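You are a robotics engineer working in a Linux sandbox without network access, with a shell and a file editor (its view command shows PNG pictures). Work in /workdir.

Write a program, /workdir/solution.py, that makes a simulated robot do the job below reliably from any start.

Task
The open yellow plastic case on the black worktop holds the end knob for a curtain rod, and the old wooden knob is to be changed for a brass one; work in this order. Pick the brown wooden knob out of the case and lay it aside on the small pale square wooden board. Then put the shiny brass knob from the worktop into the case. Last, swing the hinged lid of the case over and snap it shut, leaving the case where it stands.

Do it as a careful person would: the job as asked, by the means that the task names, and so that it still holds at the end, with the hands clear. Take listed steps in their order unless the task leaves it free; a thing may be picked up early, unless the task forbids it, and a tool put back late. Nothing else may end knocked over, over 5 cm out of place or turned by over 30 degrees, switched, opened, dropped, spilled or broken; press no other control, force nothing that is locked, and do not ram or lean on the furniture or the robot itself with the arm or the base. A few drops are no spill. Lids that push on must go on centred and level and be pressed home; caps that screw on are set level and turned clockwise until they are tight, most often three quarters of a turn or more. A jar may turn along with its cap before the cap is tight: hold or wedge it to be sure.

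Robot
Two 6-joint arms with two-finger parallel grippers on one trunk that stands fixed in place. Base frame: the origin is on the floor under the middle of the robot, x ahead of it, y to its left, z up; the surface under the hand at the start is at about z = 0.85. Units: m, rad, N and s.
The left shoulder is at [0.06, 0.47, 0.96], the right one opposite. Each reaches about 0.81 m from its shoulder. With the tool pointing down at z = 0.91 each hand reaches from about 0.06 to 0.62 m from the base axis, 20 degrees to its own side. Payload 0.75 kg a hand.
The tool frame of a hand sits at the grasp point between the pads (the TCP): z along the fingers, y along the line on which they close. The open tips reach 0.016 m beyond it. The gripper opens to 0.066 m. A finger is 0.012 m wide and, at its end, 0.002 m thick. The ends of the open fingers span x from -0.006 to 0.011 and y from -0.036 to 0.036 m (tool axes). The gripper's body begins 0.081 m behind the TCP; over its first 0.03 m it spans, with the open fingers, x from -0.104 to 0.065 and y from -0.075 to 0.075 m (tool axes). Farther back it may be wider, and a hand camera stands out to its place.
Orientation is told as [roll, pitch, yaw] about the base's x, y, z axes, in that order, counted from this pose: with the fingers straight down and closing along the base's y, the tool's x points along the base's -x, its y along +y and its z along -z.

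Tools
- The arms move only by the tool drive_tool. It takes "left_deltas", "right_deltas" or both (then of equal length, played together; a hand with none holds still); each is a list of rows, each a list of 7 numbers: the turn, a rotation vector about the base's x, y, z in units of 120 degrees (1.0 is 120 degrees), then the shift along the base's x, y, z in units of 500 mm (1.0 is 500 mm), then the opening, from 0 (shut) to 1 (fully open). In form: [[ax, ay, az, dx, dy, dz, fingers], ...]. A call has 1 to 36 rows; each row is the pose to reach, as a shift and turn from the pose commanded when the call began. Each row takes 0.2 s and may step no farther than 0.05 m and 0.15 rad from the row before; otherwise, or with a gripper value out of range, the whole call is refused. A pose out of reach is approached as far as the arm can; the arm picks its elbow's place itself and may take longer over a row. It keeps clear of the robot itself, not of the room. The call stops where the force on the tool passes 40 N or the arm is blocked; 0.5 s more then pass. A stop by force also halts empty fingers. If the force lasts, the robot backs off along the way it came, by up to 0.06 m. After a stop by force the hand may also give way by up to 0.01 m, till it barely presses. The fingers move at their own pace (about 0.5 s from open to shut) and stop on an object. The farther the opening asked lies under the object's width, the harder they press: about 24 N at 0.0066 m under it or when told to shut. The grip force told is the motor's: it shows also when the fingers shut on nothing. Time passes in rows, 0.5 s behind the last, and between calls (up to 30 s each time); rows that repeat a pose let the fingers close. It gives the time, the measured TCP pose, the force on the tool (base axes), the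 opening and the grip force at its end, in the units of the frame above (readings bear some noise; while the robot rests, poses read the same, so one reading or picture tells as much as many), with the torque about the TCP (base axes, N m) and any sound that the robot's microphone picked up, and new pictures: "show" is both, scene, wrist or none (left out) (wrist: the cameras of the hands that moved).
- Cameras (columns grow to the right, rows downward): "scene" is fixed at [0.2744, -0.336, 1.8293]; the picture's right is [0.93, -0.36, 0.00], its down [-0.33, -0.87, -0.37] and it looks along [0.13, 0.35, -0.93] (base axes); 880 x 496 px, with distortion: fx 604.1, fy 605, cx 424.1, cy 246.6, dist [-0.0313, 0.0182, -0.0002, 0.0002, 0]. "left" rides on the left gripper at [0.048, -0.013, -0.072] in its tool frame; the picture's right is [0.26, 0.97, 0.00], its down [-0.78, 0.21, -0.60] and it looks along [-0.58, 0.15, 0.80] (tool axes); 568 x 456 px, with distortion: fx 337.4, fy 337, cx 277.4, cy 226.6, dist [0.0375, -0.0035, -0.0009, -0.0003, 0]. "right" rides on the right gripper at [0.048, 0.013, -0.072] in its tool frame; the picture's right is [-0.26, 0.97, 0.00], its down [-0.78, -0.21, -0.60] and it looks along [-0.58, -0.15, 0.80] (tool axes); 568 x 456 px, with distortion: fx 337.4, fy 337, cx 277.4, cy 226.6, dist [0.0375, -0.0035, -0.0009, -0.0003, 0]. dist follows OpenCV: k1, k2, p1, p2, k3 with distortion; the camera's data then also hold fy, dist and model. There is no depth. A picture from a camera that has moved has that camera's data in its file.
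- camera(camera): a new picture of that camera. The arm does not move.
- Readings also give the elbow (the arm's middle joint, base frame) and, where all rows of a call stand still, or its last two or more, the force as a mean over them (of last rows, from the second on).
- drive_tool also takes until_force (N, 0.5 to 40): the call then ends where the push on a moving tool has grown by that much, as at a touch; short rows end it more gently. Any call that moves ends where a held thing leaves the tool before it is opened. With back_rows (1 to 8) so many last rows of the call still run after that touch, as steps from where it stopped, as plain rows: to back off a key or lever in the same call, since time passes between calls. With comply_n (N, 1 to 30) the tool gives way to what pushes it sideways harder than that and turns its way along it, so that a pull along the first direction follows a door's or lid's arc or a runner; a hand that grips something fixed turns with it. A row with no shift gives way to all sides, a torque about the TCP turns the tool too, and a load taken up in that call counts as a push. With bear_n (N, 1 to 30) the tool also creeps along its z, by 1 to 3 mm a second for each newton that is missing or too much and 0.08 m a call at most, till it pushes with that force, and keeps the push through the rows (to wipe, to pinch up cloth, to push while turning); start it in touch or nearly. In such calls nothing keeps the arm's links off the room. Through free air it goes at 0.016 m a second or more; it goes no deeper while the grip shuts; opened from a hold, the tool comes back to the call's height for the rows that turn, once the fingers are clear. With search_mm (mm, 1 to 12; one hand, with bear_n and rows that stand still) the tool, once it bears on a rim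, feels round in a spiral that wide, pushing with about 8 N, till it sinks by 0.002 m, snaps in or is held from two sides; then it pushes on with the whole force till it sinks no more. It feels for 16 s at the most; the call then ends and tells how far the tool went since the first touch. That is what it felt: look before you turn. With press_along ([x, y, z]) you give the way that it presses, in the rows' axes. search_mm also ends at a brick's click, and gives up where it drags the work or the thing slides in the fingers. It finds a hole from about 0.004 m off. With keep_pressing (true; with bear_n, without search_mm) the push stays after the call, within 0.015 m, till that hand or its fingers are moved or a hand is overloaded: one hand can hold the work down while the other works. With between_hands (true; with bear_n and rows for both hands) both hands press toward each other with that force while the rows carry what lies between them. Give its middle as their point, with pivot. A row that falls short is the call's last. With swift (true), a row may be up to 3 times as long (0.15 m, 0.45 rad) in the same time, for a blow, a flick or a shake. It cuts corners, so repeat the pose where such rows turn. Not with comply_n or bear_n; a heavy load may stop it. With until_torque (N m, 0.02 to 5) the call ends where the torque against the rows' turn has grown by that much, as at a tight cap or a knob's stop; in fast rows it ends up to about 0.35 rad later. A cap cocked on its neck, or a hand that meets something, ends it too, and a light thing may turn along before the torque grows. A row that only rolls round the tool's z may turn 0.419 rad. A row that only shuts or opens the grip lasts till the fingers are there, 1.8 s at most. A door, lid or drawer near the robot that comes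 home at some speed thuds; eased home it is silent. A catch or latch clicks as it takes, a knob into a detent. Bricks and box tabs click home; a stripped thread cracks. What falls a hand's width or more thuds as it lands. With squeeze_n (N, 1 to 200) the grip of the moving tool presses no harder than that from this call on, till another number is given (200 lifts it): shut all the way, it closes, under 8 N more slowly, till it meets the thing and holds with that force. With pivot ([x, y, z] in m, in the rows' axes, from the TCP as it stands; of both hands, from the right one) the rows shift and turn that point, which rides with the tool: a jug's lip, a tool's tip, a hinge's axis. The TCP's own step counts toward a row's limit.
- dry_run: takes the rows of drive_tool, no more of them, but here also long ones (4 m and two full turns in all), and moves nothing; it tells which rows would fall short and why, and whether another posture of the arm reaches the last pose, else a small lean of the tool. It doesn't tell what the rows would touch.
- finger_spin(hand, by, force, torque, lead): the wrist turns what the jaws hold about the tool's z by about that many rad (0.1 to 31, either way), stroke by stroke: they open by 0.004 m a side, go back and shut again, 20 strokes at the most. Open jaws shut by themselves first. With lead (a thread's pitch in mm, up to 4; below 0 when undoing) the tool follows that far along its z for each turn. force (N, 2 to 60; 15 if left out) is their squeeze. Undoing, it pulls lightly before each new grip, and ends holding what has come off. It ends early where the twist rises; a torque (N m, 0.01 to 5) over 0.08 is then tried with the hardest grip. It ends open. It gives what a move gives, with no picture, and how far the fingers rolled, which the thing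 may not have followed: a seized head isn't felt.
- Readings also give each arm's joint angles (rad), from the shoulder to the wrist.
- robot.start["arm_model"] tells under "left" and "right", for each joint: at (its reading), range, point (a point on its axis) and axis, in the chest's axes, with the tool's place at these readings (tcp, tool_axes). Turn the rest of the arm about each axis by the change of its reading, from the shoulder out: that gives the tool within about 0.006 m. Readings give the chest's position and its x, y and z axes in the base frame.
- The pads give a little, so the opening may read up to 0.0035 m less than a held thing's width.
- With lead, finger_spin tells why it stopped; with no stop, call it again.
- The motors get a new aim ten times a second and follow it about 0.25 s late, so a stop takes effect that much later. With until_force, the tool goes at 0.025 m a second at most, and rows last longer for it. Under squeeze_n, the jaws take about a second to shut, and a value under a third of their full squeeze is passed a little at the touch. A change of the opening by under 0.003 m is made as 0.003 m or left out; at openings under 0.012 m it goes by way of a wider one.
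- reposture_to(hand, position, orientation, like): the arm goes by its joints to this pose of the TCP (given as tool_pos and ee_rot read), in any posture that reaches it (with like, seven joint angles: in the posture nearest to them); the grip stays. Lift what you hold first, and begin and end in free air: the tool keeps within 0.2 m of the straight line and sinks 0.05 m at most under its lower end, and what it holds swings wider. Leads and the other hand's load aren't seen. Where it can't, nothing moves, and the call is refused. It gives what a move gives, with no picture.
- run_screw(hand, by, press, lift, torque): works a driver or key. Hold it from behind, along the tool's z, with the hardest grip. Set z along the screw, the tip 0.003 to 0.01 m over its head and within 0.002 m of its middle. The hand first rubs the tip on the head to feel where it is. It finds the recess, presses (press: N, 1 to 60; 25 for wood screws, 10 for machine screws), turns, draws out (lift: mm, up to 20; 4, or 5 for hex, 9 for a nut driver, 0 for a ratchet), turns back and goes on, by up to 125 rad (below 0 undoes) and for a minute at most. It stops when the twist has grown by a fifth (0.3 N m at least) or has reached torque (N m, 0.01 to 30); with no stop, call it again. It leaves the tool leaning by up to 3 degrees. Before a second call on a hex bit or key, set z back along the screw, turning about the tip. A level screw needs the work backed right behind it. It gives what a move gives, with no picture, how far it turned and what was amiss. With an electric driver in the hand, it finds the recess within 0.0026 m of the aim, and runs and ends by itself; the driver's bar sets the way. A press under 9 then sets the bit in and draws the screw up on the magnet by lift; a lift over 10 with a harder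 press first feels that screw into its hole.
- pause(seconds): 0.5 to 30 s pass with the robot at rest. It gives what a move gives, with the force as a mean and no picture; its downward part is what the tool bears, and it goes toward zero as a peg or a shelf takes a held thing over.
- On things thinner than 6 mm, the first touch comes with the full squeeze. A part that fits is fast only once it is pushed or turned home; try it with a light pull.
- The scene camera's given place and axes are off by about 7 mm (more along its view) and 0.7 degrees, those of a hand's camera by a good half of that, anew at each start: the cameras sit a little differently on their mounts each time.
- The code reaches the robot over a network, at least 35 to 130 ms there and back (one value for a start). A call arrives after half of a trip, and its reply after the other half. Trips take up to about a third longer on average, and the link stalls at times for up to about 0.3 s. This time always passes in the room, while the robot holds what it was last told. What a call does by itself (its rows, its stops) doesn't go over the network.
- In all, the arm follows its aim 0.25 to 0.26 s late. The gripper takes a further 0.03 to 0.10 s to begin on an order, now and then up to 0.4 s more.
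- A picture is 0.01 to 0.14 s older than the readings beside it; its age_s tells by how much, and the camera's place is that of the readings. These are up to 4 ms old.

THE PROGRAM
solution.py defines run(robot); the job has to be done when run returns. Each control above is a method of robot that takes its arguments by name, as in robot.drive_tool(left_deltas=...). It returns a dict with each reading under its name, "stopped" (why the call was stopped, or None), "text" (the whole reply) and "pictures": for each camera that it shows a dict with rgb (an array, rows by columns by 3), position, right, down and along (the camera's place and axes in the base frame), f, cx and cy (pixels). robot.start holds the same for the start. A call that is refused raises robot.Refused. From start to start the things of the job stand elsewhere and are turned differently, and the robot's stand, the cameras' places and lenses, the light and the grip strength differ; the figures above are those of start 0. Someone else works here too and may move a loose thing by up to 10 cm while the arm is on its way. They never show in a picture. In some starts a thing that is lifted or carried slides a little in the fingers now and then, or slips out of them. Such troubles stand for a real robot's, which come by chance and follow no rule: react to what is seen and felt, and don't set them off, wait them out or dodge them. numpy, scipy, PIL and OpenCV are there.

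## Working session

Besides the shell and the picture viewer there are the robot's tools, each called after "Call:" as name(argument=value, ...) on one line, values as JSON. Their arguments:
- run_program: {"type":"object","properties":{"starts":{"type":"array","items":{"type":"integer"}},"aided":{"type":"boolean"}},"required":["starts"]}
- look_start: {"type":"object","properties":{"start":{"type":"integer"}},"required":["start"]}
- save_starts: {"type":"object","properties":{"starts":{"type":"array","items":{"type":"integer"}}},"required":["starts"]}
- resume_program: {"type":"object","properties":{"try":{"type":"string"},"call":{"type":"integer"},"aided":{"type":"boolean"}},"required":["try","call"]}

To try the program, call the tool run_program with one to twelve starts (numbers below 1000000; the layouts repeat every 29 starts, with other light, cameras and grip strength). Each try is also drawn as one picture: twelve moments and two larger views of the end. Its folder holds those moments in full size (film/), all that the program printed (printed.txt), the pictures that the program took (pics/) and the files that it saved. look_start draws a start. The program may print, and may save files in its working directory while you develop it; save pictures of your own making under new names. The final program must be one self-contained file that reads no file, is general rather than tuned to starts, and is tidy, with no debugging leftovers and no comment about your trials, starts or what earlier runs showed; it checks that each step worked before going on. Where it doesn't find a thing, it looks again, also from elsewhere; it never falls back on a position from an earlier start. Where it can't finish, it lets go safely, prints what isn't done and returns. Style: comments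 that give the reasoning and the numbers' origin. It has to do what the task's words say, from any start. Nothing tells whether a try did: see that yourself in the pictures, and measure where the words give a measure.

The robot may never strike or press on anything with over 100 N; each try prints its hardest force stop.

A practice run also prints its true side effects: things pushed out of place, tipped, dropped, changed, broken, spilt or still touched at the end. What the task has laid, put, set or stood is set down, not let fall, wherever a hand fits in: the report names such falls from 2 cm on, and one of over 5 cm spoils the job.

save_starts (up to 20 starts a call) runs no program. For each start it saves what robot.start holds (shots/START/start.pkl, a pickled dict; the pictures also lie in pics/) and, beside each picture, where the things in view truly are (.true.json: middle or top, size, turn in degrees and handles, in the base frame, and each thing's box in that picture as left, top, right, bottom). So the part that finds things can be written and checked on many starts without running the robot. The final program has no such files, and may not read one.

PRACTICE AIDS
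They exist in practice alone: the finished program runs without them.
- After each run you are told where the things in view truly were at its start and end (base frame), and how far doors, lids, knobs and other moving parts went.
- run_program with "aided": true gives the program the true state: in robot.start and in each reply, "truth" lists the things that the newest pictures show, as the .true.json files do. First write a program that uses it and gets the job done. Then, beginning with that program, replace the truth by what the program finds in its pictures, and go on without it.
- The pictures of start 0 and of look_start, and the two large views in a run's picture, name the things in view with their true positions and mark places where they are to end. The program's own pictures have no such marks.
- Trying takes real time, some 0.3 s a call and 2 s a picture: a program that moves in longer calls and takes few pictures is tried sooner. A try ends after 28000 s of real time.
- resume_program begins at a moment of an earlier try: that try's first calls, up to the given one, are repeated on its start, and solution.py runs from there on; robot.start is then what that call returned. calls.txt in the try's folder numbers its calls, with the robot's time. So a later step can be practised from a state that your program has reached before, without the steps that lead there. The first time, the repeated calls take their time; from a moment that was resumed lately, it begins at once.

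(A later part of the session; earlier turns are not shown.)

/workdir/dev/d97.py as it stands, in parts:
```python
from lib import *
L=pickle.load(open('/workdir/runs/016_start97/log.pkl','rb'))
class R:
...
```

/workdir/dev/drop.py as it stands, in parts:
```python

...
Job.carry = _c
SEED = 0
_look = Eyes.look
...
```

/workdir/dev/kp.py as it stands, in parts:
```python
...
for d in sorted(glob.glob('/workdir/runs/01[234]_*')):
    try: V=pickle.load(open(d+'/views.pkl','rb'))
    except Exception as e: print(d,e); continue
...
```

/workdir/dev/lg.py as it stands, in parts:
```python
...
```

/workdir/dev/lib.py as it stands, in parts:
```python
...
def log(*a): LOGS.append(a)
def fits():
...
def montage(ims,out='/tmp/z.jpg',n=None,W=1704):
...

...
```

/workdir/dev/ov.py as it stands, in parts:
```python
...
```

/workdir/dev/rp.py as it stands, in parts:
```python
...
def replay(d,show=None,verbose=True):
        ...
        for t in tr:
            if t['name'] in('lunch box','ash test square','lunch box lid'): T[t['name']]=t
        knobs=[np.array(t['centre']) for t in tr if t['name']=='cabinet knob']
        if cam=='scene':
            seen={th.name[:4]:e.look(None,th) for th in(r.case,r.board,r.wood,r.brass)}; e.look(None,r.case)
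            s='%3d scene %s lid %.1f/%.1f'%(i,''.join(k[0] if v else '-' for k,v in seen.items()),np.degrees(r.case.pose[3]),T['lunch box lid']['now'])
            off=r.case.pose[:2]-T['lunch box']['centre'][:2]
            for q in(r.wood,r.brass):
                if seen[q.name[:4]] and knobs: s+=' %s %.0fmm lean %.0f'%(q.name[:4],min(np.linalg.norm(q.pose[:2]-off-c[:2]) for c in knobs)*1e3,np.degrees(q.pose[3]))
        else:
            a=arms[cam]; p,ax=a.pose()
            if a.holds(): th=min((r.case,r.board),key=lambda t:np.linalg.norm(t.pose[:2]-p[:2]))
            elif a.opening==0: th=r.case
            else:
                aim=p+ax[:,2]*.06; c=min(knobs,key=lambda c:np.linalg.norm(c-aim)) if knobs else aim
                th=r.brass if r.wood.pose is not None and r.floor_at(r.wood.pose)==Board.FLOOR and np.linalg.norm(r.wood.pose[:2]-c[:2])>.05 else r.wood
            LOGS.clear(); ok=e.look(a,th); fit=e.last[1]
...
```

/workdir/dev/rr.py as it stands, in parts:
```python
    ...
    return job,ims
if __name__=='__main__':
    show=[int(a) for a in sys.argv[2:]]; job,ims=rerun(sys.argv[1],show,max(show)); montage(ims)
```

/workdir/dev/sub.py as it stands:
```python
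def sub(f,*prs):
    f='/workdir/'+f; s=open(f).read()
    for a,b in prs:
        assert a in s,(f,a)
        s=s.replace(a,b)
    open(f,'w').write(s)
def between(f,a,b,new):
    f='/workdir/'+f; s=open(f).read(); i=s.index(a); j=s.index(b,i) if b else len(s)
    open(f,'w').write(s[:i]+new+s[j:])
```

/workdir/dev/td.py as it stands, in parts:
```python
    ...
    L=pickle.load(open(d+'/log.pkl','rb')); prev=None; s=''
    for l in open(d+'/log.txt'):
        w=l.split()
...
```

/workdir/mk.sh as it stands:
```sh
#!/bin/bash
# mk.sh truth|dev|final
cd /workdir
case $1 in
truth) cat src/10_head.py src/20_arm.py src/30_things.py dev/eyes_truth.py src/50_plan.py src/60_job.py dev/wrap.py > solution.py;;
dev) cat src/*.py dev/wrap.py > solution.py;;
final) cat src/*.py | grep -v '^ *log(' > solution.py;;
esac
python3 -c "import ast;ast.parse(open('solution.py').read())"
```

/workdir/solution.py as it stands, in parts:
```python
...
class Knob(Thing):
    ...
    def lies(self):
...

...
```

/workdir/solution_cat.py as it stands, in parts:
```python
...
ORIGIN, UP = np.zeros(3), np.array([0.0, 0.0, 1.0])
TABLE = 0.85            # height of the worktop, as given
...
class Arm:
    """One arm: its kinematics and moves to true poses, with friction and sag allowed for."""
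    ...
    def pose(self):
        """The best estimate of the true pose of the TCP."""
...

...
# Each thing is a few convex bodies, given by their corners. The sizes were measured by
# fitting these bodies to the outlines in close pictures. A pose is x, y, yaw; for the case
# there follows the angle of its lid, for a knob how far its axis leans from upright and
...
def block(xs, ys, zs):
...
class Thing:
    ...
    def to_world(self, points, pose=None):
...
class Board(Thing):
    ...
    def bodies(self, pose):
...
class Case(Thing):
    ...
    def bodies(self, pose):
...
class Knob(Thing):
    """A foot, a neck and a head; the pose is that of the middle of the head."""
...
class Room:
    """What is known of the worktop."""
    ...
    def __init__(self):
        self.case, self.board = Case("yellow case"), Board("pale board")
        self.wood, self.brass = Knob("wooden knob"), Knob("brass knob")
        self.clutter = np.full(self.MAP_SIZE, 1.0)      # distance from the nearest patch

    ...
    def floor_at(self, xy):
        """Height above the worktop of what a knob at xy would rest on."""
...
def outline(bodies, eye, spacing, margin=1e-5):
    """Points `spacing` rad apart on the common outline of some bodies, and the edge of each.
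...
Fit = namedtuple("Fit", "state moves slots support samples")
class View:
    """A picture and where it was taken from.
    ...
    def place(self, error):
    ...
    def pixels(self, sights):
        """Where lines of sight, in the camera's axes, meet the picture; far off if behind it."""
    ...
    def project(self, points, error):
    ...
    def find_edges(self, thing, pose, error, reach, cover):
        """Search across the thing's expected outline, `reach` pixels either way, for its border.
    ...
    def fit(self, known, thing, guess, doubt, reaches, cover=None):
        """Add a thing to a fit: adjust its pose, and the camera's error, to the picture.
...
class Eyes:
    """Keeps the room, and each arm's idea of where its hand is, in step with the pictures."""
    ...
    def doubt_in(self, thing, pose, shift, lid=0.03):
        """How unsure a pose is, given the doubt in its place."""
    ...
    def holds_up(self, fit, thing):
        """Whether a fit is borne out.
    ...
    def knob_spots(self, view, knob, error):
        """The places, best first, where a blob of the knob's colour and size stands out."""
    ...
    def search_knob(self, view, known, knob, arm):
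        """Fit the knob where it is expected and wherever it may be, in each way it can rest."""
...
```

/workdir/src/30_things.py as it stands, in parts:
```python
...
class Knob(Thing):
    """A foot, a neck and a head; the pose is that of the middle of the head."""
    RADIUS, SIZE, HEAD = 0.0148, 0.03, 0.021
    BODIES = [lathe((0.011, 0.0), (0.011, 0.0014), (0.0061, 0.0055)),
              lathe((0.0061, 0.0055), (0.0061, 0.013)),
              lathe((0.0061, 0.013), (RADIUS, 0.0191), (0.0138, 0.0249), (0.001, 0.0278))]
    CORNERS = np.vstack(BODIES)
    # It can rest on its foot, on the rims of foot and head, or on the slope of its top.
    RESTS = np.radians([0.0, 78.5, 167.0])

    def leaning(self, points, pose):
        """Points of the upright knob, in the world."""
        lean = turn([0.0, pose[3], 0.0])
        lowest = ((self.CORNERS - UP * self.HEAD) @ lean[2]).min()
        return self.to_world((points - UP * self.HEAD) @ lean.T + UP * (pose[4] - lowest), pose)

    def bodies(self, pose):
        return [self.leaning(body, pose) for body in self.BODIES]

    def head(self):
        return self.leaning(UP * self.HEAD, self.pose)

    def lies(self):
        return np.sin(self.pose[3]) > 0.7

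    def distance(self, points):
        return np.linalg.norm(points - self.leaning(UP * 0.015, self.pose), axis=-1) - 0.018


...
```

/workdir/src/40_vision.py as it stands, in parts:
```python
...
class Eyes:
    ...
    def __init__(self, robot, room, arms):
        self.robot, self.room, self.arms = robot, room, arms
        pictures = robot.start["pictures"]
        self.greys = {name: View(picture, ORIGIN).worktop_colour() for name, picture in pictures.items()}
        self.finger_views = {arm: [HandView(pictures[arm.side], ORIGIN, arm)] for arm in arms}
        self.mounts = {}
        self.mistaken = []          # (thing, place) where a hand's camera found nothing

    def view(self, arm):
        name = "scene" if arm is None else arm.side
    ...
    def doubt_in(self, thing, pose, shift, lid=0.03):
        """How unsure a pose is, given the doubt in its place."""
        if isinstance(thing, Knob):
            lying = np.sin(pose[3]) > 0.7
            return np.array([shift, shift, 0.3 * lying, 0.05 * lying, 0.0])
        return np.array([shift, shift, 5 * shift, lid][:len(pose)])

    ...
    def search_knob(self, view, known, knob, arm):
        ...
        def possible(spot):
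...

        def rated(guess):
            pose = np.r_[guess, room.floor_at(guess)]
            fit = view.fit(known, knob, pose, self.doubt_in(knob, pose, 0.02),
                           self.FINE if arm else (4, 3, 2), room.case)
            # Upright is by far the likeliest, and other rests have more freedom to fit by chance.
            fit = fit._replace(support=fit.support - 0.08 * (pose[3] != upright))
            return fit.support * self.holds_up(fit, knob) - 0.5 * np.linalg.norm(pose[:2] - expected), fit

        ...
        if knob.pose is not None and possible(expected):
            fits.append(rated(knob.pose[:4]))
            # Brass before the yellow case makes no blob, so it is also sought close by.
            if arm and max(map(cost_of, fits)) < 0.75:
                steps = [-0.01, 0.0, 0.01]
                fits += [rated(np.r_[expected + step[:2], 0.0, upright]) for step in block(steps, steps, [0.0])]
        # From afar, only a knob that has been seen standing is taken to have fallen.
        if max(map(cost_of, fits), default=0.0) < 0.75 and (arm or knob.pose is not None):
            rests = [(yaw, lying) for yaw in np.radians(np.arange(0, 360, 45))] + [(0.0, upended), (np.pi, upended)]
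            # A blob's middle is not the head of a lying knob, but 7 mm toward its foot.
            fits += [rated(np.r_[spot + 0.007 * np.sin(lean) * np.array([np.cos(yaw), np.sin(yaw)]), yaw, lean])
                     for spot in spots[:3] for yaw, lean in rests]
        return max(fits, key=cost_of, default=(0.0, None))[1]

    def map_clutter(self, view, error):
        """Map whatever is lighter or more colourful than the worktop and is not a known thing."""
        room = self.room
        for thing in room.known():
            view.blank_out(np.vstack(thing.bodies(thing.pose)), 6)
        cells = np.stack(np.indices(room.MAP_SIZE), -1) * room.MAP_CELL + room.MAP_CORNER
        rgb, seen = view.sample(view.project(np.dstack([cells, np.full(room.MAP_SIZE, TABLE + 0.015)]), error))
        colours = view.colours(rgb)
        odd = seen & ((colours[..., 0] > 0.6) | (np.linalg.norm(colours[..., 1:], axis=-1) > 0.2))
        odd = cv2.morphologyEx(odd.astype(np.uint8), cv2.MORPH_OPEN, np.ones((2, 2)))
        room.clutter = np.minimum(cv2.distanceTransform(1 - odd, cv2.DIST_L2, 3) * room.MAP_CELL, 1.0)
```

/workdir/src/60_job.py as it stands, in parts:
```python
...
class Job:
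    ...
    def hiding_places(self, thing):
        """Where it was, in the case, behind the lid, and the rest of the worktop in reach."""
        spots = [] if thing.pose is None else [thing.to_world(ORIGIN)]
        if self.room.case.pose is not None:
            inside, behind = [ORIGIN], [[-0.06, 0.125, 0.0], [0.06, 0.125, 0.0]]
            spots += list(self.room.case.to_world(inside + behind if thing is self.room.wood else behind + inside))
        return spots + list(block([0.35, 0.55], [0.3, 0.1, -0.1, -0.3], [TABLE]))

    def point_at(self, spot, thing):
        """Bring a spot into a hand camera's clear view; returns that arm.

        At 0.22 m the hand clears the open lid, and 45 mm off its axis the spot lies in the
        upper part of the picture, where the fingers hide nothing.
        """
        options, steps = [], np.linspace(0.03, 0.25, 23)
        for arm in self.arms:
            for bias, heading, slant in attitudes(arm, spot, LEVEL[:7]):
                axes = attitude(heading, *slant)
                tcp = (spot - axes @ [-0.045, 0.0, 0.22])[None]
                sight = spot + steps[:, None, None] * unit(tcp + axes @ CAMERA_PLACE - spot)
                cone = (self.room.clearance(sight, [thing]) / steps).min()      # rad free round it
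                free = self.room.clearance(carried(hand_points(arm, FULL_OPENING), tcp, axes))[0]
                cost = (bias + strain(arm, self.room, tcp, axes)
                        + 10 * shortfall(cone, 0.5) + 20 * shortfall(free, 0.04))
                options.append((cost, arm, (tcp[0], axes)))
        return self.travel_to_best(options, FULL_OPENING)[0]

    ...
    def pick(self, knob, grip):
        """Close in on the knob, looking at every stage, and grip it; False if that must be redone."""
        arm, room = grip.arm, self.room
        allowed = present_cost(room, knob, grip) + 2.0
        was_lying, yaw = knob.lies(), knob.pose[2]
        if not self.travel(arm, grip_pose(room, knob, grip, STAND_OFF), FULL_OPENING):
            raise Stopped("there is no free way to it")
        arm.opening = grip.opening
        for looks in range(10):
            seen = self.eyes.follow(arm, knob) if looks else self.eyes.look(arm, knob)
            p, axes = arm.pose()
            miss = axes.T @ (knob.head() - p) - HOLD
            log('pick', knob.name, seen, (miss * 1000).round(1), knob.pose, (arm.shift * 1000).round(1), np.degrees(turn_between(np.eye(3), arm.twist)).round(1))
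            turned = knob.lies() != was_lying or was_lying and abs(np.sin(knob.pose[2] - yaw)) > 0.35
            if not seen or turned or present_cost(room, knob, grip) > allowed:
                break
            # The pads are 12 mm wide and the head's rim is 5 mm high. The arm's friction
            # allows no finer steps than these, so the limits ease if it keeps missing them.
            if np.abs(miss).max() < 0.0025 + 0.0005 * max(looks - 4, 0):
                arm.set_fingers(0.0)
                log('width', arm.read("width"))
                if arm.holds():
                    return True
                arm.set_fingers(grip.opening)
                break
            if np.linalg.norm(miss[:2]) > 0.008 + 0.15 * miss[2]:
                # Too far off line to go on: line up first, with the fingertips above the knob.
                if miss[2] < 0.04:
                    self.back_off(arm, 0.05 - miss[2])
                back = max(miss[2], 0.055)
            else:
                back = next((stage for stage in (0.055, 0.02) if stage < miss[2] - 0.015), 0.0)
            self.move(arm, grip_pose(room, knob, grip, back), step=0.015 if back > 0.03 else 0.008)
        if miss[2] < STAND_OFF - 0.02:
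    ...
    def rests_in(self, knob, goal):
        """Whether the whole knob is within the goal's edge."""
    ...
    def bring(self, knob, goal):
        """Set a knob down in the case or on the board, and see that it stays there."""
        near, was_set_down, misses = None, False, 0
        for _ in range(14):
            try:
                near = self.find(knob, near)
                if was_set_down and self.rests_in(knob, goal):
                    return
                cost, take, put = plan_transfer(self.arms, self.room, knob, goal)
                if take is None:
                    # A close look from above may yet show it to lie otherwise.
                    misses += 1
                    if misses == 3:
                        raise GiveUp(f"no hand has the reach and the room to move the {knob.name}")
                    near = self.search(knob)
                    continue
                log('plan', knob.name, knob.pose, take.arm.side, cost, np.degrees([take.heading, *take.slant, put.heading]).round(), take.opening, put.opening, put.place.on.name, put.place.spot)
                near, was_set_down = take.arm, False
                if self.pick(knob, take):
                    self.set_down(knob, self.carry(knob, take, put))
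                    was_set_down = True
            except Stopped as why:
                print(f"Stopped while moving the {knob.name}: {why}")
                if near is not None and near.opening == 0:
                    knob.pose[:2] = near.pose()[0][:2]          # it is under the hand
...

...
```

View /tmp/z.jpg

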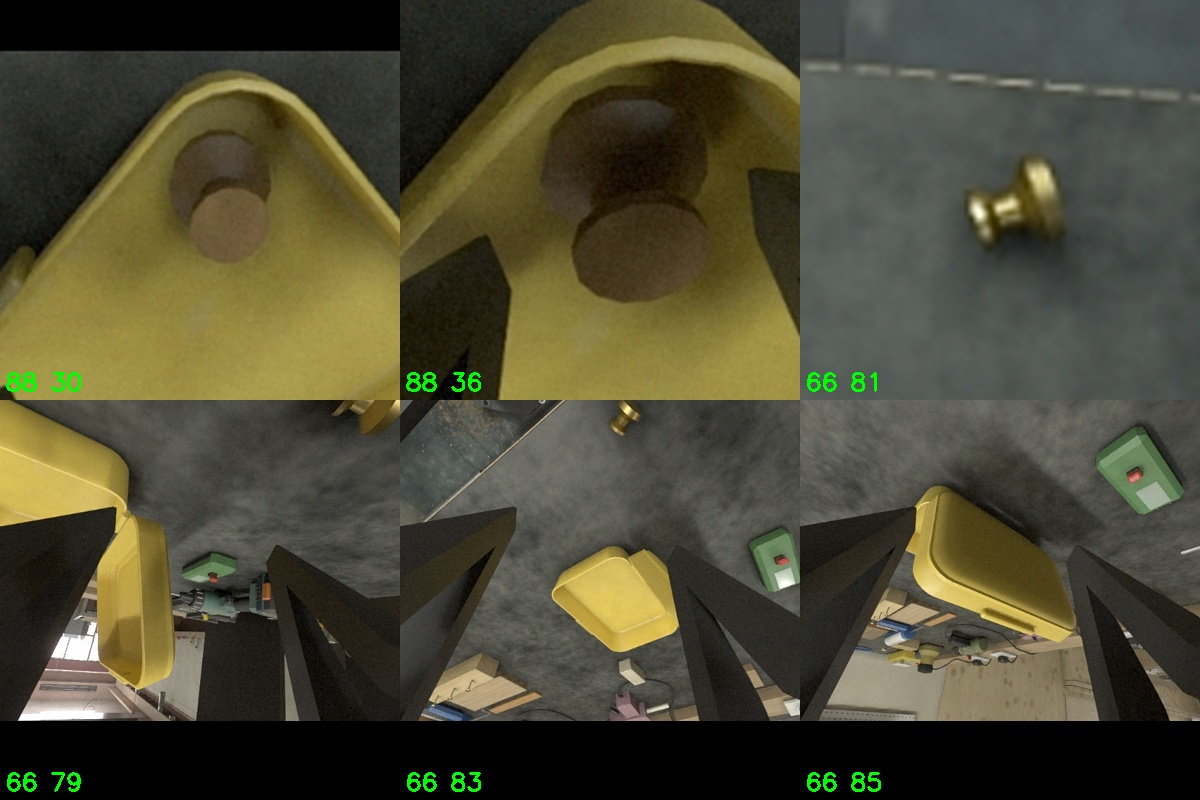

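```bash
cd /workdir/dev; cat > fk.py <<'E'
# knob search on logged views where the truth says that the knob has fallen
from lib import *
import re
def cases(pre='017',fallen=True):
  for d in sorted(glob.glob('/workdir/runs/'+pre+'*')):
    V=pickle.load(open(d+'/views.pkl','rb')); L=pickle.load(open(d+'/log.pkl','rb')); rob=type('R',(),{'start':L[0][2]})
    arms=[Arm(rob,'left'),Arm(rob,'right')]; room=Room(); E=Eyes(rob,room,arms); N={t.name:t for t in(room.case,room.board,room.wood,room.brass)}
    want={}
    for l in open(d+'/log.txt'):
        m=re.match(r'(\d+) \d+s +look (\w+) (\w+ knob)',l)
        if m: want[int(m[1])]=m[3]
    pos={'wooden knob':None,'brass knob':None}
    for i in sorted(V):
        w=V[i]; K=[t for t in L[i][2].get('truth',[]) if 'knob' in t['name']]
        for n,s in w['slots'].items():
            if 'knob' not in n: N[n].pose=w['state'][s].copy()
        if i in want and len(K)==2:
            k=N[want[i]]; t=K[k is room.brass]
            if (t['tilt']>20)==fallen:
                v=View(L[i][2]['pictures'][w['cam']],E.greys[w['cam']]); arm=None
                if w['cam']!='scene': v.__class__=HandView; arm=arms[w['cam']=='right']
                v.eye,v.axes,v.pivot=w['eye'],w['axes'],w['pivot']; v.clear=np.unpackbits(w['clear'])[:v.clear.size].reshape(v.clear.shape).copy()
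                known=Fit(w['state'][:6].copy(),np.diag(np.repeat([.002,.01],3)*(arm is not None)+[0,0,1e-4,0,0,0]),{},0,0)
                yield d[-7:],i,E,v,known,k,arm,t
        for n,s in w['slots'].items(): N[n].pose=w['state'][s].copy()
if __name__=='__main__':
  n=0
  for d,i,E,v,known,k,arm,t in cases(sys.argv[1]):
    if d[-2:]=='88' and d and sys.argv[1]=='017' and i>45: continue
    t0=time.time(); sp=E.knob_spots(v,k,known.state[:6]); f=E.search_knob(v,known,k,arm); c=np.array(t['centre']); u=v.project(c[None],known.state[:6])[0]
    rank=[j for j,s in enumerate(sp) if np.linalg.norm(s-c[:2])<.035]
    p=f and f.state[f.slots[k]]
    print(d,i,'hand' if arm else 'scen',k.name[:2],'tilt',t['tilt'],'px',u.round(),'rank',rank,len(sp),f and ('OK' if E.holds_up(f,k) else 'no','%.2f/%d'%(f.support,f.samples),'lean %.0f'%np.degrees(p[3]),'off %.0f'%(1e3*np.linalg.norm(p[:2]-c[:2]))),'%.1fs'%(time.time()-t0))
E
python3 fk.py 017 | sed "s/'//g"
```

```text
start65 70 hand br tilt 79 px [318.   3.] rank [19] 25 (no, 0.00/18, lean 0, off 88) 0.9s
start65 72 scen br tilt 79 px [373. 249.] rank [0] 40 (no, 0.00/22, lean 0, off 88) 0.4s
start65 74 hand br tilt 79 px [270. 153.] rank [0] 26 (OK, 0.54/61, lean 79, off 6) 0.9s
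start65 76 hand br tilt 79 px [256.  90.] rank [1] 38 (OK, 0.75/78, lean 80, off 6) 0.2s
start65 99 hand br tilt 79 px [266.  96.] rank [0, 1] 28 (OK, 0.78/76, lean 80, off 9) 1.0s
start66 27 hand wo tilt 172 px [ 525. -177.] rank [] 1 (no, 0.03/37, lean 0, off 267) 0.2s
start66 29 scen wo tilt 172 px [419. 172.] rank [0] 31 (OK, 0.73/31, lean 0, off 6) 0.5s
start66 31 hand wo tilt 172 px [273.  77.] rank [0] 9 (OK, 0.60/64, lean 167, off 2) 0.9s
start66 34 hand wo tilt 172 px [279. 106.] rank [0, 3, 4] 14 (OK, 0.56/77, lean 79, off 1) 0.9s
start66 39 hand wo tilt 172 px [274. 184.] rank [0] 3 (OK, 0.74/72, lean 167, off 1) 0.9s
start66 55 hand wo tilt 172 px [325.  69.] rank [0] 7 (OK, 0.67/76, lean 78, off 8) 0.9s
start66 79 hand br tilt 79 px [525. -13.] rank [10] 24 (no, 0.00/0, lean 0, off 251) 0.9s
start66 81 scen br tilt 79 px [540. 205.] rank [2] 33 (no, 0.00/31, lean 0, off 251) 0.4s
start66 83 hand br tilt 79 px [311.  24.] rank [2] 29 (no, 0.00/0, lean 0, off 251) 0.9s
start66 85 hand br tilt 79 px [  33. -122.] rank [] 45 (OK, 0.81/16, lean 79, off 175) 0.9s
start66 88 hand br tilt 79 px [385. -77.] rank [] 25 (no, 0.53/28, lean 79, off 173) 0.9s
start66 90 hand br tilt 79 px [  33. -141.] rank [] 41 (OK, 0.80/16, lean 79, off 174) 0.2s
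start66 91 hand br tilt 79 px [  32. -142.] rank [] 51 (OK, 0.87/15, lean 79, off 174) 0.2s
start66 94 hand br tilt 79 px [387. -77.] rank [] 30 (no, 0.43/26, lean 79, off 173) 0.9s
start66 97 hand br tilt 79 px [  34. -138.] rank [] 44 (OK, 0.82/15, lean 79, off 174) 0.2s
start66 98 hand br tilt 79 px [  33. -139.] rank [] 47 (OK, 0.81/16, lean 79, off 174) 0.2s
start88 23 hand wo tilt 172 px [ 411. -160.] rank [] 0 (no, 0.00/74, lean 0, off 78) 0.2s
start88 25 scen wo tilt 172 px [417. 309.] rank [0] 52 (OK, 0.87/31, lean 0, off 4) 0.1s
start88 27 hand wo tilt 172 px [292. 102.] rank [0] 1 (OK, 0.63/66, lean 0, off 7) 0.5s
start88 28 hand wo tilt 172 px [289. 101.] rank [0] 1 (OK, 0.63/68, lean 0, off 7) 0.5s
start88 30 hand wo tilt 172 px [279.  90.] rank [0] 1 (OK, 0.64/66, lean 0, off 5) 0.4s
start88 33 hand wo tilt 172 px [281. 116.] rank [0] 1 (OK, 0.58/68, lean 0, off 5) 0.5s
start88 36 hand wo tilt 172 px [288. 163.] rank [0] 3 (no, 0.32/72, lean 0, off 6) 0.7s
start88 38 hand wo tilt 172 px [282.  90.] rank [0] 1 (OK, 0.62/66, lean 0, off 7) 0.5s
start88 40 hand wo tilt 172 px [281.  85.] rank [0] 1 (OK, 0.66/70, lean 0, off 7) 0.5s
start88 43 hand wo tilt 172 px [285. 119.] rank [0] 1 (OK, 0.61/76, lean 78, off 9) 0.4s
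start88 45 hand wo tilt 172 px [282.  96.] rank [0] 1 (OK, 0.59/70, lean 0, off 5) 0.4s
start97 24 hand wo tilt 79 px [143. 156.] rank [0] 18 (OK, 0.74/70, lean 78, off 29) 0.8s
start97 26 hand wo tilt 79 px [308.  76.] rank [0] 2 (OK, 0.84/80, lean 76, off 29) 0.1s
start97 46 hand wo tilt 79 px [294.  51.] rank [0] 2 (OK, 0.79/77, lean 77, off 29) 0.6s
start97 73 hand br tilt 79 px [278. -40.] rank [1] 41 (OK, 0.70/53, lean 78, off 32) 1.0s
start97 77 hand br tilt 79 px [336. 114.] rank [0, 3] 48 (OK, 0.84/60, lean 78, off 31) 0.2s
start97 106 hand br tilt 79 px [313.  25.] rank [18] 35 (OK, 0.84/73, lean 79, off 41) 0.9s
```

```bash
cd /workdir/dev; python3 - <<'E'
from sub import *
sub('src/30_things.py',('np.radians([0.0, 78.5, 167.0])','np.radians([0.0, 79.0, 172.0])'),
('''    def head(self):
        return self.leaning(UP * self.HEAD, self.pose)
''','''    def head(self):
        """The point to hold it by: the middle of its head or, upside down, as high up its neck."""
        return self.leaning(UP * (self.HEAD if np.cos(self.pose[3]) > -0.7 else 0.007), self.pose)
'''))
sub('src/40_vision.py',('''            lying = np.sin(pose[3]) > 0.7
            return np.array([shift, shift, 0.3 * lying, 0.05 * lying, 0.0])
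''','''            # Its yaw shows only if it has fallen, and the less the nearer to upright it stands.
            yaw, lean = (0.0, 0.0) if pose[3] == 0 else (0.3 if np.sin(pose[3]) > 0.7 else 1.0, 0.03)
            return np.array([shift, shift, yaw, lean, 0.0])
'''),
('''            rests = [(yaw, lying) for yaw in np.radians(np.arange(0, 360, 45))] + [(0.0, upended), (np.pi, upended)]
''','''            yaws = np.radians(np.arange(0, 360, 45))
            rests = [(yaw, lying) for yaw in yaws] + [(yaw, upended) for yaw in yaws[::2]]
'''))
E
python3 - <<'E'
from fk import *
_f=View.fit; A=[]
def f(self,known,thing,*a):
    o=_f(self,known,thing,*a); A.append(o); return o
View.fit=f
for d,i,E,v,known,k,arm,t in cases('017'):
    if (d[-2:],i) not in [('65',72),('66',81),('66',83),('65',74),('88',25),('88',30),('88',36),('66',29),('66',34),('66',55)]: continue
    A.clear(); E.search_knob(v,known,k,arm); c=np.array(t['centre'])
    print(d,i,t['tilt'],['%.2f/%d l%.0f o%.0f'%(f.support,f.samples,np.degrees(f.state[9]),1e3*np.linalg.norm(f.state[6:8]-c[:2])) for f in sorted(A,key=lambda f:-f.support)[:6]])
E
```

```text
start65 72 79 ['1.00/1 l79 o334', '1.00/1 l79 o338', '0.98/5 l0 o99', '0.72/23 l172 o10', '0.68/20 l172 o528', '0.68/22 l172 o10']
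start65 74 79 ['0.68/25 l79 o168', '0.67/63 l79 o6', '0.58/18 l172 o162', '0.51/19 l79 o153', '0.48/21 l172 o160', '0.48/28 l79 o156']
start66 29 172 ['0.86/28 l172 o4', '0.83/31 l172 o4', '0.77/30 l172 o7', '0.74/28 l172 o6', '0.73/31 l0 o6', '0.62/27 l172 o574']
start66 34 172 ['0.80/65 l172 o4', '0.78/64 l172 o4', '0.74/60 l173 o5', '0.62/75 l79 o1', '0.62/59 l173 o6', '0.48/69 l0 o5']
start66 55 172 ['0.92/65 l172 o8', '0.88/63 l172 o8', '0.70/79 l79 o9', '0.70/63 l173 o9', '0.68/58 l172 o9', '0.64/79 l79 o8']
start66 81 79 ['0.92/7 l0 o326', '0.64/18 l172 o170', '0.62/18 l172 o170', '0.59/27 l79 o164', '0.55/23 l79 o168', '0.51/29 l172 o5']
start66 83 79 ['0.60/24 l79 o278', '0.50/27 l79 o266', '0.49/18 l172 o271', '0.48/21 l172 o271', '0.45/22 l0 o262', '0.43/51 l79 o10']
start88 25 172 ['0.87/31 l0 o4', '0.49/30 l0 o555', '0.43/25 l0 o434', '0.41/29 l0 o325', '0.32/32 l0 o500', '0.22/27 l0 o428']
start88 30 172 ['0.87/63 l172 o5', '0.81/61 l173 o4', '0.71/64 l172 o5', '0.64/66 l0 o5', '0.63/65 l0 o5', '0.60/68 l0 o7']
start88 36 172 ['0.78/65 l172 o5', '0.65/61 l172 o3', '0.62/75 l79 o9', '0.57/56 l172 o3', '0.51/64 l172 o5', '0.50/76 l79 o4']
```

```bash
cd /workdir/dev; cat > fo.py <<'E'
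from fk import *
ims=[]
for d,i,E,v,known,k,arm,t in cases('017'):
    if (d[-2:],i) not in [('65',72),('66',81),('66',83),('65',74)]: continue
    c=np.array(t['centre']); best=None
    for yaw in np.radians(np.arange(0,360,20)):
      for dx,dy in product((-.008,0,.008),repeat=2):
        pose=np.r_[c[0]+dx,c[1]+dy,yaw,Knob.RESTS[1],0]
        f=v.fit(known,k,pose,E.doubt_in(k,pose,.02),E.FINE if arm else (4,3,2),E.room.case)
        if f.samples>15 and(best is None or f.support>best.support): best=f
    f=best; pose=f.state[6:]; sp=E.knob_spots(v,k,known.state[:6]); print(d,i,f.support,f.samples,pose,t['yaw'],[s for s in sp if np.linalg.norm(s-c[:2])<.035])
    ed,si,q=v.find_edges(k,pose,f.state[:6],3,None); u=v.project(k.head()[None] if 0 else np.array([[*pose[:2],.865]]),f.state[:6])[0].round().astype(int); r=45 if arm else 22; s=300/(2*r)
    im=(255*(v.picture['rgb'][...,::-1]/255.)**.75).astype(np.uint8); im=cv2.copyMakeBorder(im,r,r,r,r,0)[u[1]:u[1]+2*r,u[0]:u[0]+2*r]; im=cv2.resize(im,(300,300),interpolation=cv2.INTER_CUBIC)
    P,_=outline(k.bodies(pose),v.place(f.state[:6])[0],1.5/v.focus)
    for p in v.project(P,f.state[:6]): cv2.circle(im,tuple(((p-u+r+.5)*s).astype(int)),1,(255,255,0),-1)
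    for p,w in zip(v.pixels(si),q): cv2.circle(im,tuple(((p-u+r+.5)*s).astype(int)),2,(0,int(255*w),int(255*(1-w))),-1)
    ims.append(im)
montage(ims,n=4)
E
python3 fo.py
```

```text
start65 72 0.605186096652305 27 [0.305 0.119 3.845 1.379 0.   ] 63.0 [array([0.311, 0.123])]
start65 74 0.8172486447815873 61 [0.315 0.123 5.812 1.377 0.   ] 63.0 [array([0.311, 0.126])]
start66 81 0.5901135711025303 35 [0.323 0.199 5.195 1.38  0.   ] 29.0 [array([0.32, 0.21])]
start66 83 0.6932343448502716 28 [0.317 0.216 5.025 1.378 0.   ] 29.0 [array([0.323, 0.201])]
```

View /tmp/z.jpg

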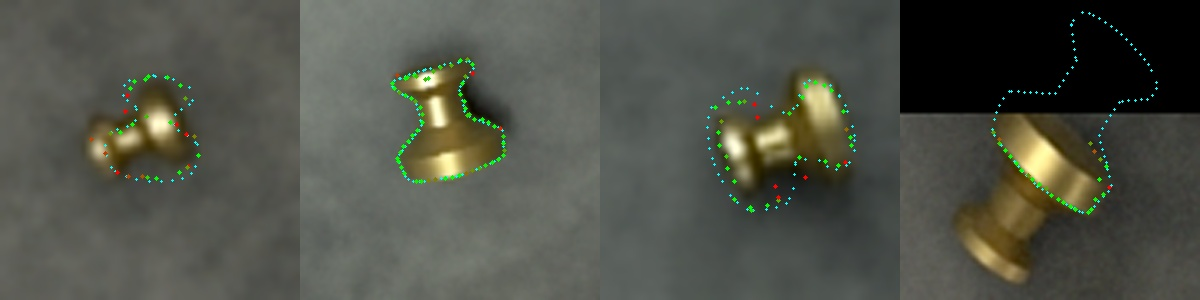

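```bash
cd /workdir/dev; python3 - <<'E'
from sub import *
between('src/40_vision.py','        def rated(guess):','    def map_clutter','''        def rating(fit):
            away = np.linalg.norm(fit.state[fit.slots[knob]][:2] - expected)
            return self.holds_up(fit, knob), fit.support - 0.5 * away

        def attempt(guesses):
            """Add fits from these guesses; True if the best so far leaves no doubt."""
            for guess in guesses:
                pose = np.r_[guess, room.floor_at(guess)]
                fit = view.fit(known, knob, pose, self.doubt_in(knob, pose, 0.02),
                               self.FINE if arm else (4, 3, 2), room.case)
                # To a hand's camera a whole knob is 50 samples or more; half of one proves nothing.
                if fit.samples >= (30 if arm else 15):
                    # Upright is by far the likeliest, and other rests are freer to fit by chance.
                    fits.append(fit._replace(support=fit.support - 0.08 * (pose[3] != upright)))
            fits.sort(key=rating, reverse=True)
            return bool(fits) and rating(fits[0]) > (True, 0.75)

        fits, (upright, lying, upended) = [], Knob.RESTS
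        spots = list(filter(possible, self.knob_spots(view, knob, known.state[:6])))[:6]
        if arm is None:
            self.hints[knob] = [np.r_[spot, TABLE] for spot in sorted(spots, key=lambda s: np.linalg.norm(s - expected))]
        sure = attempt(np.r_[spot, 0.0, upright] for spot in spots)
        if knob.pose is not None and possible(expected):
            sure = attempt([knob.pose[:4]])
            # Brass before the yellow case makes no blob, so it is also sought close by.
            if arm and not sure:
                steps = [-0.01, 0.0, 0.01]
                sure = attempt(np.r_[expected + step[:2], 0.0, upright] for step in block(steps, steps, [0.0]))
        # From afar, only a knob that has been seen standing is taken to have fallen.
        if not sure and (arm or knob.pose is not None):
            yaws = np.radians(np.arange(0, 360, 45))
            rests = [(yaw, lying) for yaw in yaws] + [(yaw, upended) for yaw in yaws[::2]]
            # A blob's middle is not the head of a lying knob, but 6 mm toward its foot.
            attempt(np.r_[spot + 0.006 * np.sin(lean) * np.array([np.cos(yaw), np.sin(yaw)]), yaw, lean]
                    for spot in spots for yaw, lean in rests)
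            attempt([fit.state[fit.slots[knob]][:4] for fit in fits[:4]])
        return fits[0] if fits else None

''')
sub('src/40_vision.py',('''found nothing
''','''found nothing
        self.hints = {}             # for each knob, the blobs of its colour that the fixed camera saw
'''))
between('src/60_job.py','''        """Where it was, in the case, behind''','    def point_at','''        """Where it was, blobs of its colour, in the case, behind the lid, and all else in reach."""
        by_case, hints = [], self.eyes.hints.get(thing, [])
        if self.room.case.pose is not None:
            inside, behind = [ORIGIN], [[-0.06, 0.125, 0.0], [0.06, 0.125, 0.0]]
            by_case = list(self.room.case.to_world(inside + behind if thing is self.room.wood else behind + inside))
        spots = by_case + hints if thing.pose is None else [thing.to_world(ORIGIN)] + hints + by_case
        return spots + list(block([0.3, 0.5], [0.3, 0.1, -0.1, -0.3], [TABLE]))

''')
E
python3 fk.py 017 | sed "s/'//g" | cut -d' ' -f1-4,6- | sed 's/px \[[^]]*\] //' | awk 'NR<=21 || NR%3==0'; cd ..; python3 - <<'E'
import pickle
L=pickle.load(open('/workdir/runs/017_start97/log.pkl','rb')); p=None
for i,(n,k,o) in enumerate(L):
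    for t in o.get('truth',[]):
        if t['name']=='lunch box' and (t['centre'],t['yaw'])!=p: p=(t['centre'],t['yaw']); print(i,p)
E
python3 dev/lg.py 017_start97 | grep -E "DROP|plan|truth" | sed 's/>.*//' | cut -c1-150 | uniq -f2 | head -20
```

```text
start65 70 hand br 79 rank [19] 25 (no, 0.47/31, lean 79, off 79) 2.0s
start65 72 scen br 79 rank [0] 40 (no, 0.65/25, lean 0, off 17) 1.0s
start65 74 hand br 79 rank [0] 26 (OK, 0.60/60, lean 79, off 6) 1.9s
start65 76 hand br 79 rank [1] 38 (OK, 0.75/75, lean 80, off 6) 2.0s
start65 99 hand br 79 rank [0, 1] 28 (OK, 0.80/75, lean 79, off 9) 2.0s
start66 27 hand wo 172 rank [] 1 (no, 0.03/37, lean 0, off 267) 0.3s
start66 29 scen wo 172 rank [0] 31 (OK, 0.77/28, lean 172, off 4) 1.1s
start66 31 hand wo 172 rank [0] 9 (OK, 0.79/61, lean 173, off 3) 1.9s
start66 34 hand wo 172 rank [0, 3, 4] 14 (OK, 0.76/64, lean 173, off 5) 2.1s
start66 39 hand wo 172 rank [0] 3 (OK, 0.82/67, lean 171, off 1) 1.2s
start66 55 hand wo 172 rank [0] 7 (OK, 0.84/63, lean 171, off 8) 2.0s
start66 79 hand br 79 rank [10] 24 (no, 0.58/33, lean 79, off 173) 1.9s
start66 81 scen br 79 rank [2] 33 (no, 0.58/26, lean 79, off 164) 1.0s
start66 83 hand br 79 rank [2] 29 (no, 0.39/31, lean 79, off 233) 1.8s
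start66 85 hand br 79 rank [] 45 (no, 0.26/34, lean 79, off 176) 1.7s
start66 88 hand br 79 rank [] 25 (no, 0.48/30, lean 0, off 176) 1.9s
start66 90 hand br 79 rank [] 41 (no, 0.21/30, lean 79, off 402) 1.7s
start66 91 hand br 79 rank [] 51 (no, 0.22/31, lean 79, off 177) 1.8s
start66 94 hand br 79 rank [] 30 (no, 0.45/34, lean 0, off 177) 1.9s
start66 97 hand br 79 rank [] 44 (no, 0.31/35, lean 79, off 176) 1.8s
start66 98 hand br 79 rank [] 47 (no, 0.21/30, lean 79, off 177) 1.8s
start88 27 hand wo 172 rank [0] 1 (OK, 0.81/63, lean 172, off 5) 0.6s
start88 33 hand wo 172 rank [0] 1 (OK, 0.80/64, lean 172, off 5) 0.6s
start88 40 hand wo 172 rank [0] 1 (OK, 0.82/62, lean 172, off 5) 0.6s
start97 24 hand wo 79 rank [0] 18 (OK, 0.76/69, lean 79, off 29) 1.8s
start97 73 hand br 79 rank [1] 41 (OK, 0.68/50, lean 79, off 32) 2.0s
0 ([0.5, 0.0, 0.871], 0.0)
14 ([0.5, 0.0, 0.872], 0.0)
82 ([0.492, -0.009, 0.872], -3.0)
84 ([0.488, -0.013, 0.872], -4.0)
86 ([0.486, -0.016, 0.872], -4.0)
88 ([0.483, -0.019, 0.872], -4.0)
91 ([0.483, -0.019, 0.871], -4.0)
112 ([0.483, -0.019, 0.872], -4.0)
5 6s !! truth [0.525 -0. 0. 0. 0.004] [([0.5, 0.0, 0.868], -90.0, 0), ([0.314, 0.215, 0.864], 178.0, 0)]
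5 6s plan wooden [0.525 -0. 0. 0. 0.004] right 3.5783 [65. 32. 0. 90.] 0.066 0.066 pale board [-0. 0. 0.]
7 16s !! truth [0.521 0.001 0. 0. 0.004] [([0.5, 0.0, 0.868], -90.0, 0), ([0.314, 0.215, 0.864], 178.0, 0)] 
17 31s !! DROP wooden 2 [0.388 -0.236 0.968]
24 40s !! truth [0.523 -0.133 5.409 1.357 0.] [([0.493, -0.13, 0.864], 94.0, 79), ([0.314, 0.215, 0.864], 178.0, 0)]
24 40s plan wooden [0.523 -0.133 5.409 1.357 0.] right 2.6201 [46. 10. 0. 50.] 0.066 0.066 pale board [-0. 0. 0.]
26 48s !! truth [0.521 -0.137 5.416 1.328 0.] [([0.493, -0.13, 0.864], 94.0, 79), ([0.314, 0.215, 0.864], 178.0, 0)] 
46 72s !! truth [0.394 -0.197 5.561 1.318 0.012] [([0.365, -0.194, 0.876], 92.0, 79), ([0.314, 0.215, 0.864], 178.0, 0)]
48 76s !! truth [0.343 0.216 0. 0. 0.] [([0.365, -0.194, 0.876], 92.0, 79), ([0.314, 0.215, 0.864], 178.0, 0)]
48 76s plan brass [0.343 0.216 0. 0. 0.] left 6.2216 [8. 36. 0. 2.] 0.066 0.054 yellow case [-0.035 -0. 0.]
50 86s !! truth [0.354 0.228 0. 0. 0.] [([0.365, -0.194, 0.876], 92.0, 79), ([0.314, 0.215, 0.864], 178.0, 0)] 
57 93s !! truth [0.348 0.226 0. 0. 0.] [([0.365, -0.194, 0.876], 92.0, 79), ([0.314, 0.215, 0.864], 178.0, 0)] 
60 95s !! truth [0.346 0.225 0. 0. 0.] [([0.365, -0.194, 0.876], 92.0, 79), ([0.314, 0.215, 0.864], 178.0, 0)] 
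66 106s !! DROP brass 2 [0.446 -0.002 0.939]
73 115s !! truth [0.463 -0.036 5.295 1.357 0.004] [([0.365, -0.194, 0.876], 92.0, 79), ([0.431, -0.031, 0.868], -157.0, 79)]
73 115s plan brass [0.463 -0.036 5.295 1.357 0.004] right 13.5151 [107. 20. 0. 57.] 0.038 0.066 yellow case [-0.02 -0. 0.]
77 131s !! truth [0.461 -0.035 5.282 1.364 0.004] [([0.365, -0.194, 0.876], 92.0, 79), ([0.431, -0.031, 0.868], -157.0, 79)] 
106 163s !! truth [0.507 -0.001 4.341 1.369 0.004] [([0.365, -0.194, 0.876], 92.0, 79), ([0.468, -0.012, 0.868], 141.0, 79)]
123 201s !! truth [0.395 -0.197 5.578 1.318 0.012] [([0.365, -0.194, 0.876], 92.0, 79)]
```

```bash
cd /workdir; grep -E "^(7[7-9]|8[0-9]|9[0-2]) .*(pick|width)" runs/017_start97/log.txt | sed 's/  */ /g; s/pick brass knob True//' | cut -c1-140; python3 dev/ov.py 017_start97 79 82 88 2>&1 | tail -1; python3 -c "
import pickle;print([i for i in pickle.load(open('/workdir/runs/017_start97/views.pkl','rb')) if 75<i<95])"
```

```text
77 131s  [-9.6 3.2 97.5] [ 0.461 -0.035 5.282 1.364 0.004] [24.2 5.4 3.1] [ 2.9 -1.4 4.5]
79 132s  [ 2.8 1. 55.2] [ 0.461 -0.035 5.284 1.375 0.004] [24.2 6.1 1.5] [ 2.9 -1.4 4.5]
81 135s  [-0. 0.5 23.1] [ 0.461 -0.035 5.288 1.38 0.004] [25.1 5.7 1.5] [ 2.8 -1.4 4.5]
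83 136s  [ 1.6 3.2 -0.1] [ 0.461 -0.035 5.28 1.378 0.004] [27.5 7.2 1.5] [ 2.8 -1.4 4.5]
85 137s  [ 1. 2.8 -2.7] [ 0.461 -0.035 5.263 1.38 0.004] [30. 9.2 2. ] [ 2.8 -1.4 4.5]
87 139s  [ 1. 3.3 -2.2] [ 0.461 -0.035 5.264 1.38 0.004] [33.1 11.8 2.2] [ 2.9 -1.4 4.5]
89 140s  [ 0.7 2.9 -1.6] [ 0.461 -0.035 5.26 1.381 0.004] [36.1 14.2 2. ] [ 2.9 -1.4 4.5]
90 142s width 0.0283
KeyError: 82
[77, 79, 81, 83, 85, 87, 89]
```

```bash
cd /workdir/dev; python3 - <<'E'
from sub import *
sub('src/60_job.py',('''        arm.opening = grip.opening
        for looks in range(10):''','''        arm.opening = grip.opening
        # The pads are 12 mm wide, the head's rim is 5 mm high, and closing centres it sideways.
        limits = np.array([0.0025, 0.0035, 0.0025])
        for looks in range(10):'''),
('''            # The pads are 12 mm wide and the head's rim is 5 mm high. The arm's friction
            # allows no finer steps than these, so the limits ease if it keeps missing them.
            if np.abs(miss).max() < 0.0025 + 0.0005 * max(looks - 4, 0):''','''            if (np.abs(miss) < limits).all():'''),
('''            if np.linalg.norm(miss[:2]) > 0.008 + 0.15 * miss[2]:''','''            # Friction, or a wall that a finger leans on, may forbid finer steps: ease the limits.
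            limits += 0.0007 * (miss[2] < 0.008)
            if np.linalg.norm(miss[:2]) > 0.008 + 0.15 * miss[2]:'''),
('''                if take is None:
                    # A close''','''                if take is None:
                    if self.rests_in(knob, goal):
                        print(f"The {knob.name} slipped into its place and is left as it lies.")
                        return
                    # A close'''))
E
cd ..; sed -i 's/^SEED = 0/SEED = 0/' dev/drop.py; ./mk.sh dev; cat dev/drop.py >> solution.py
```

```text
(no output)
```

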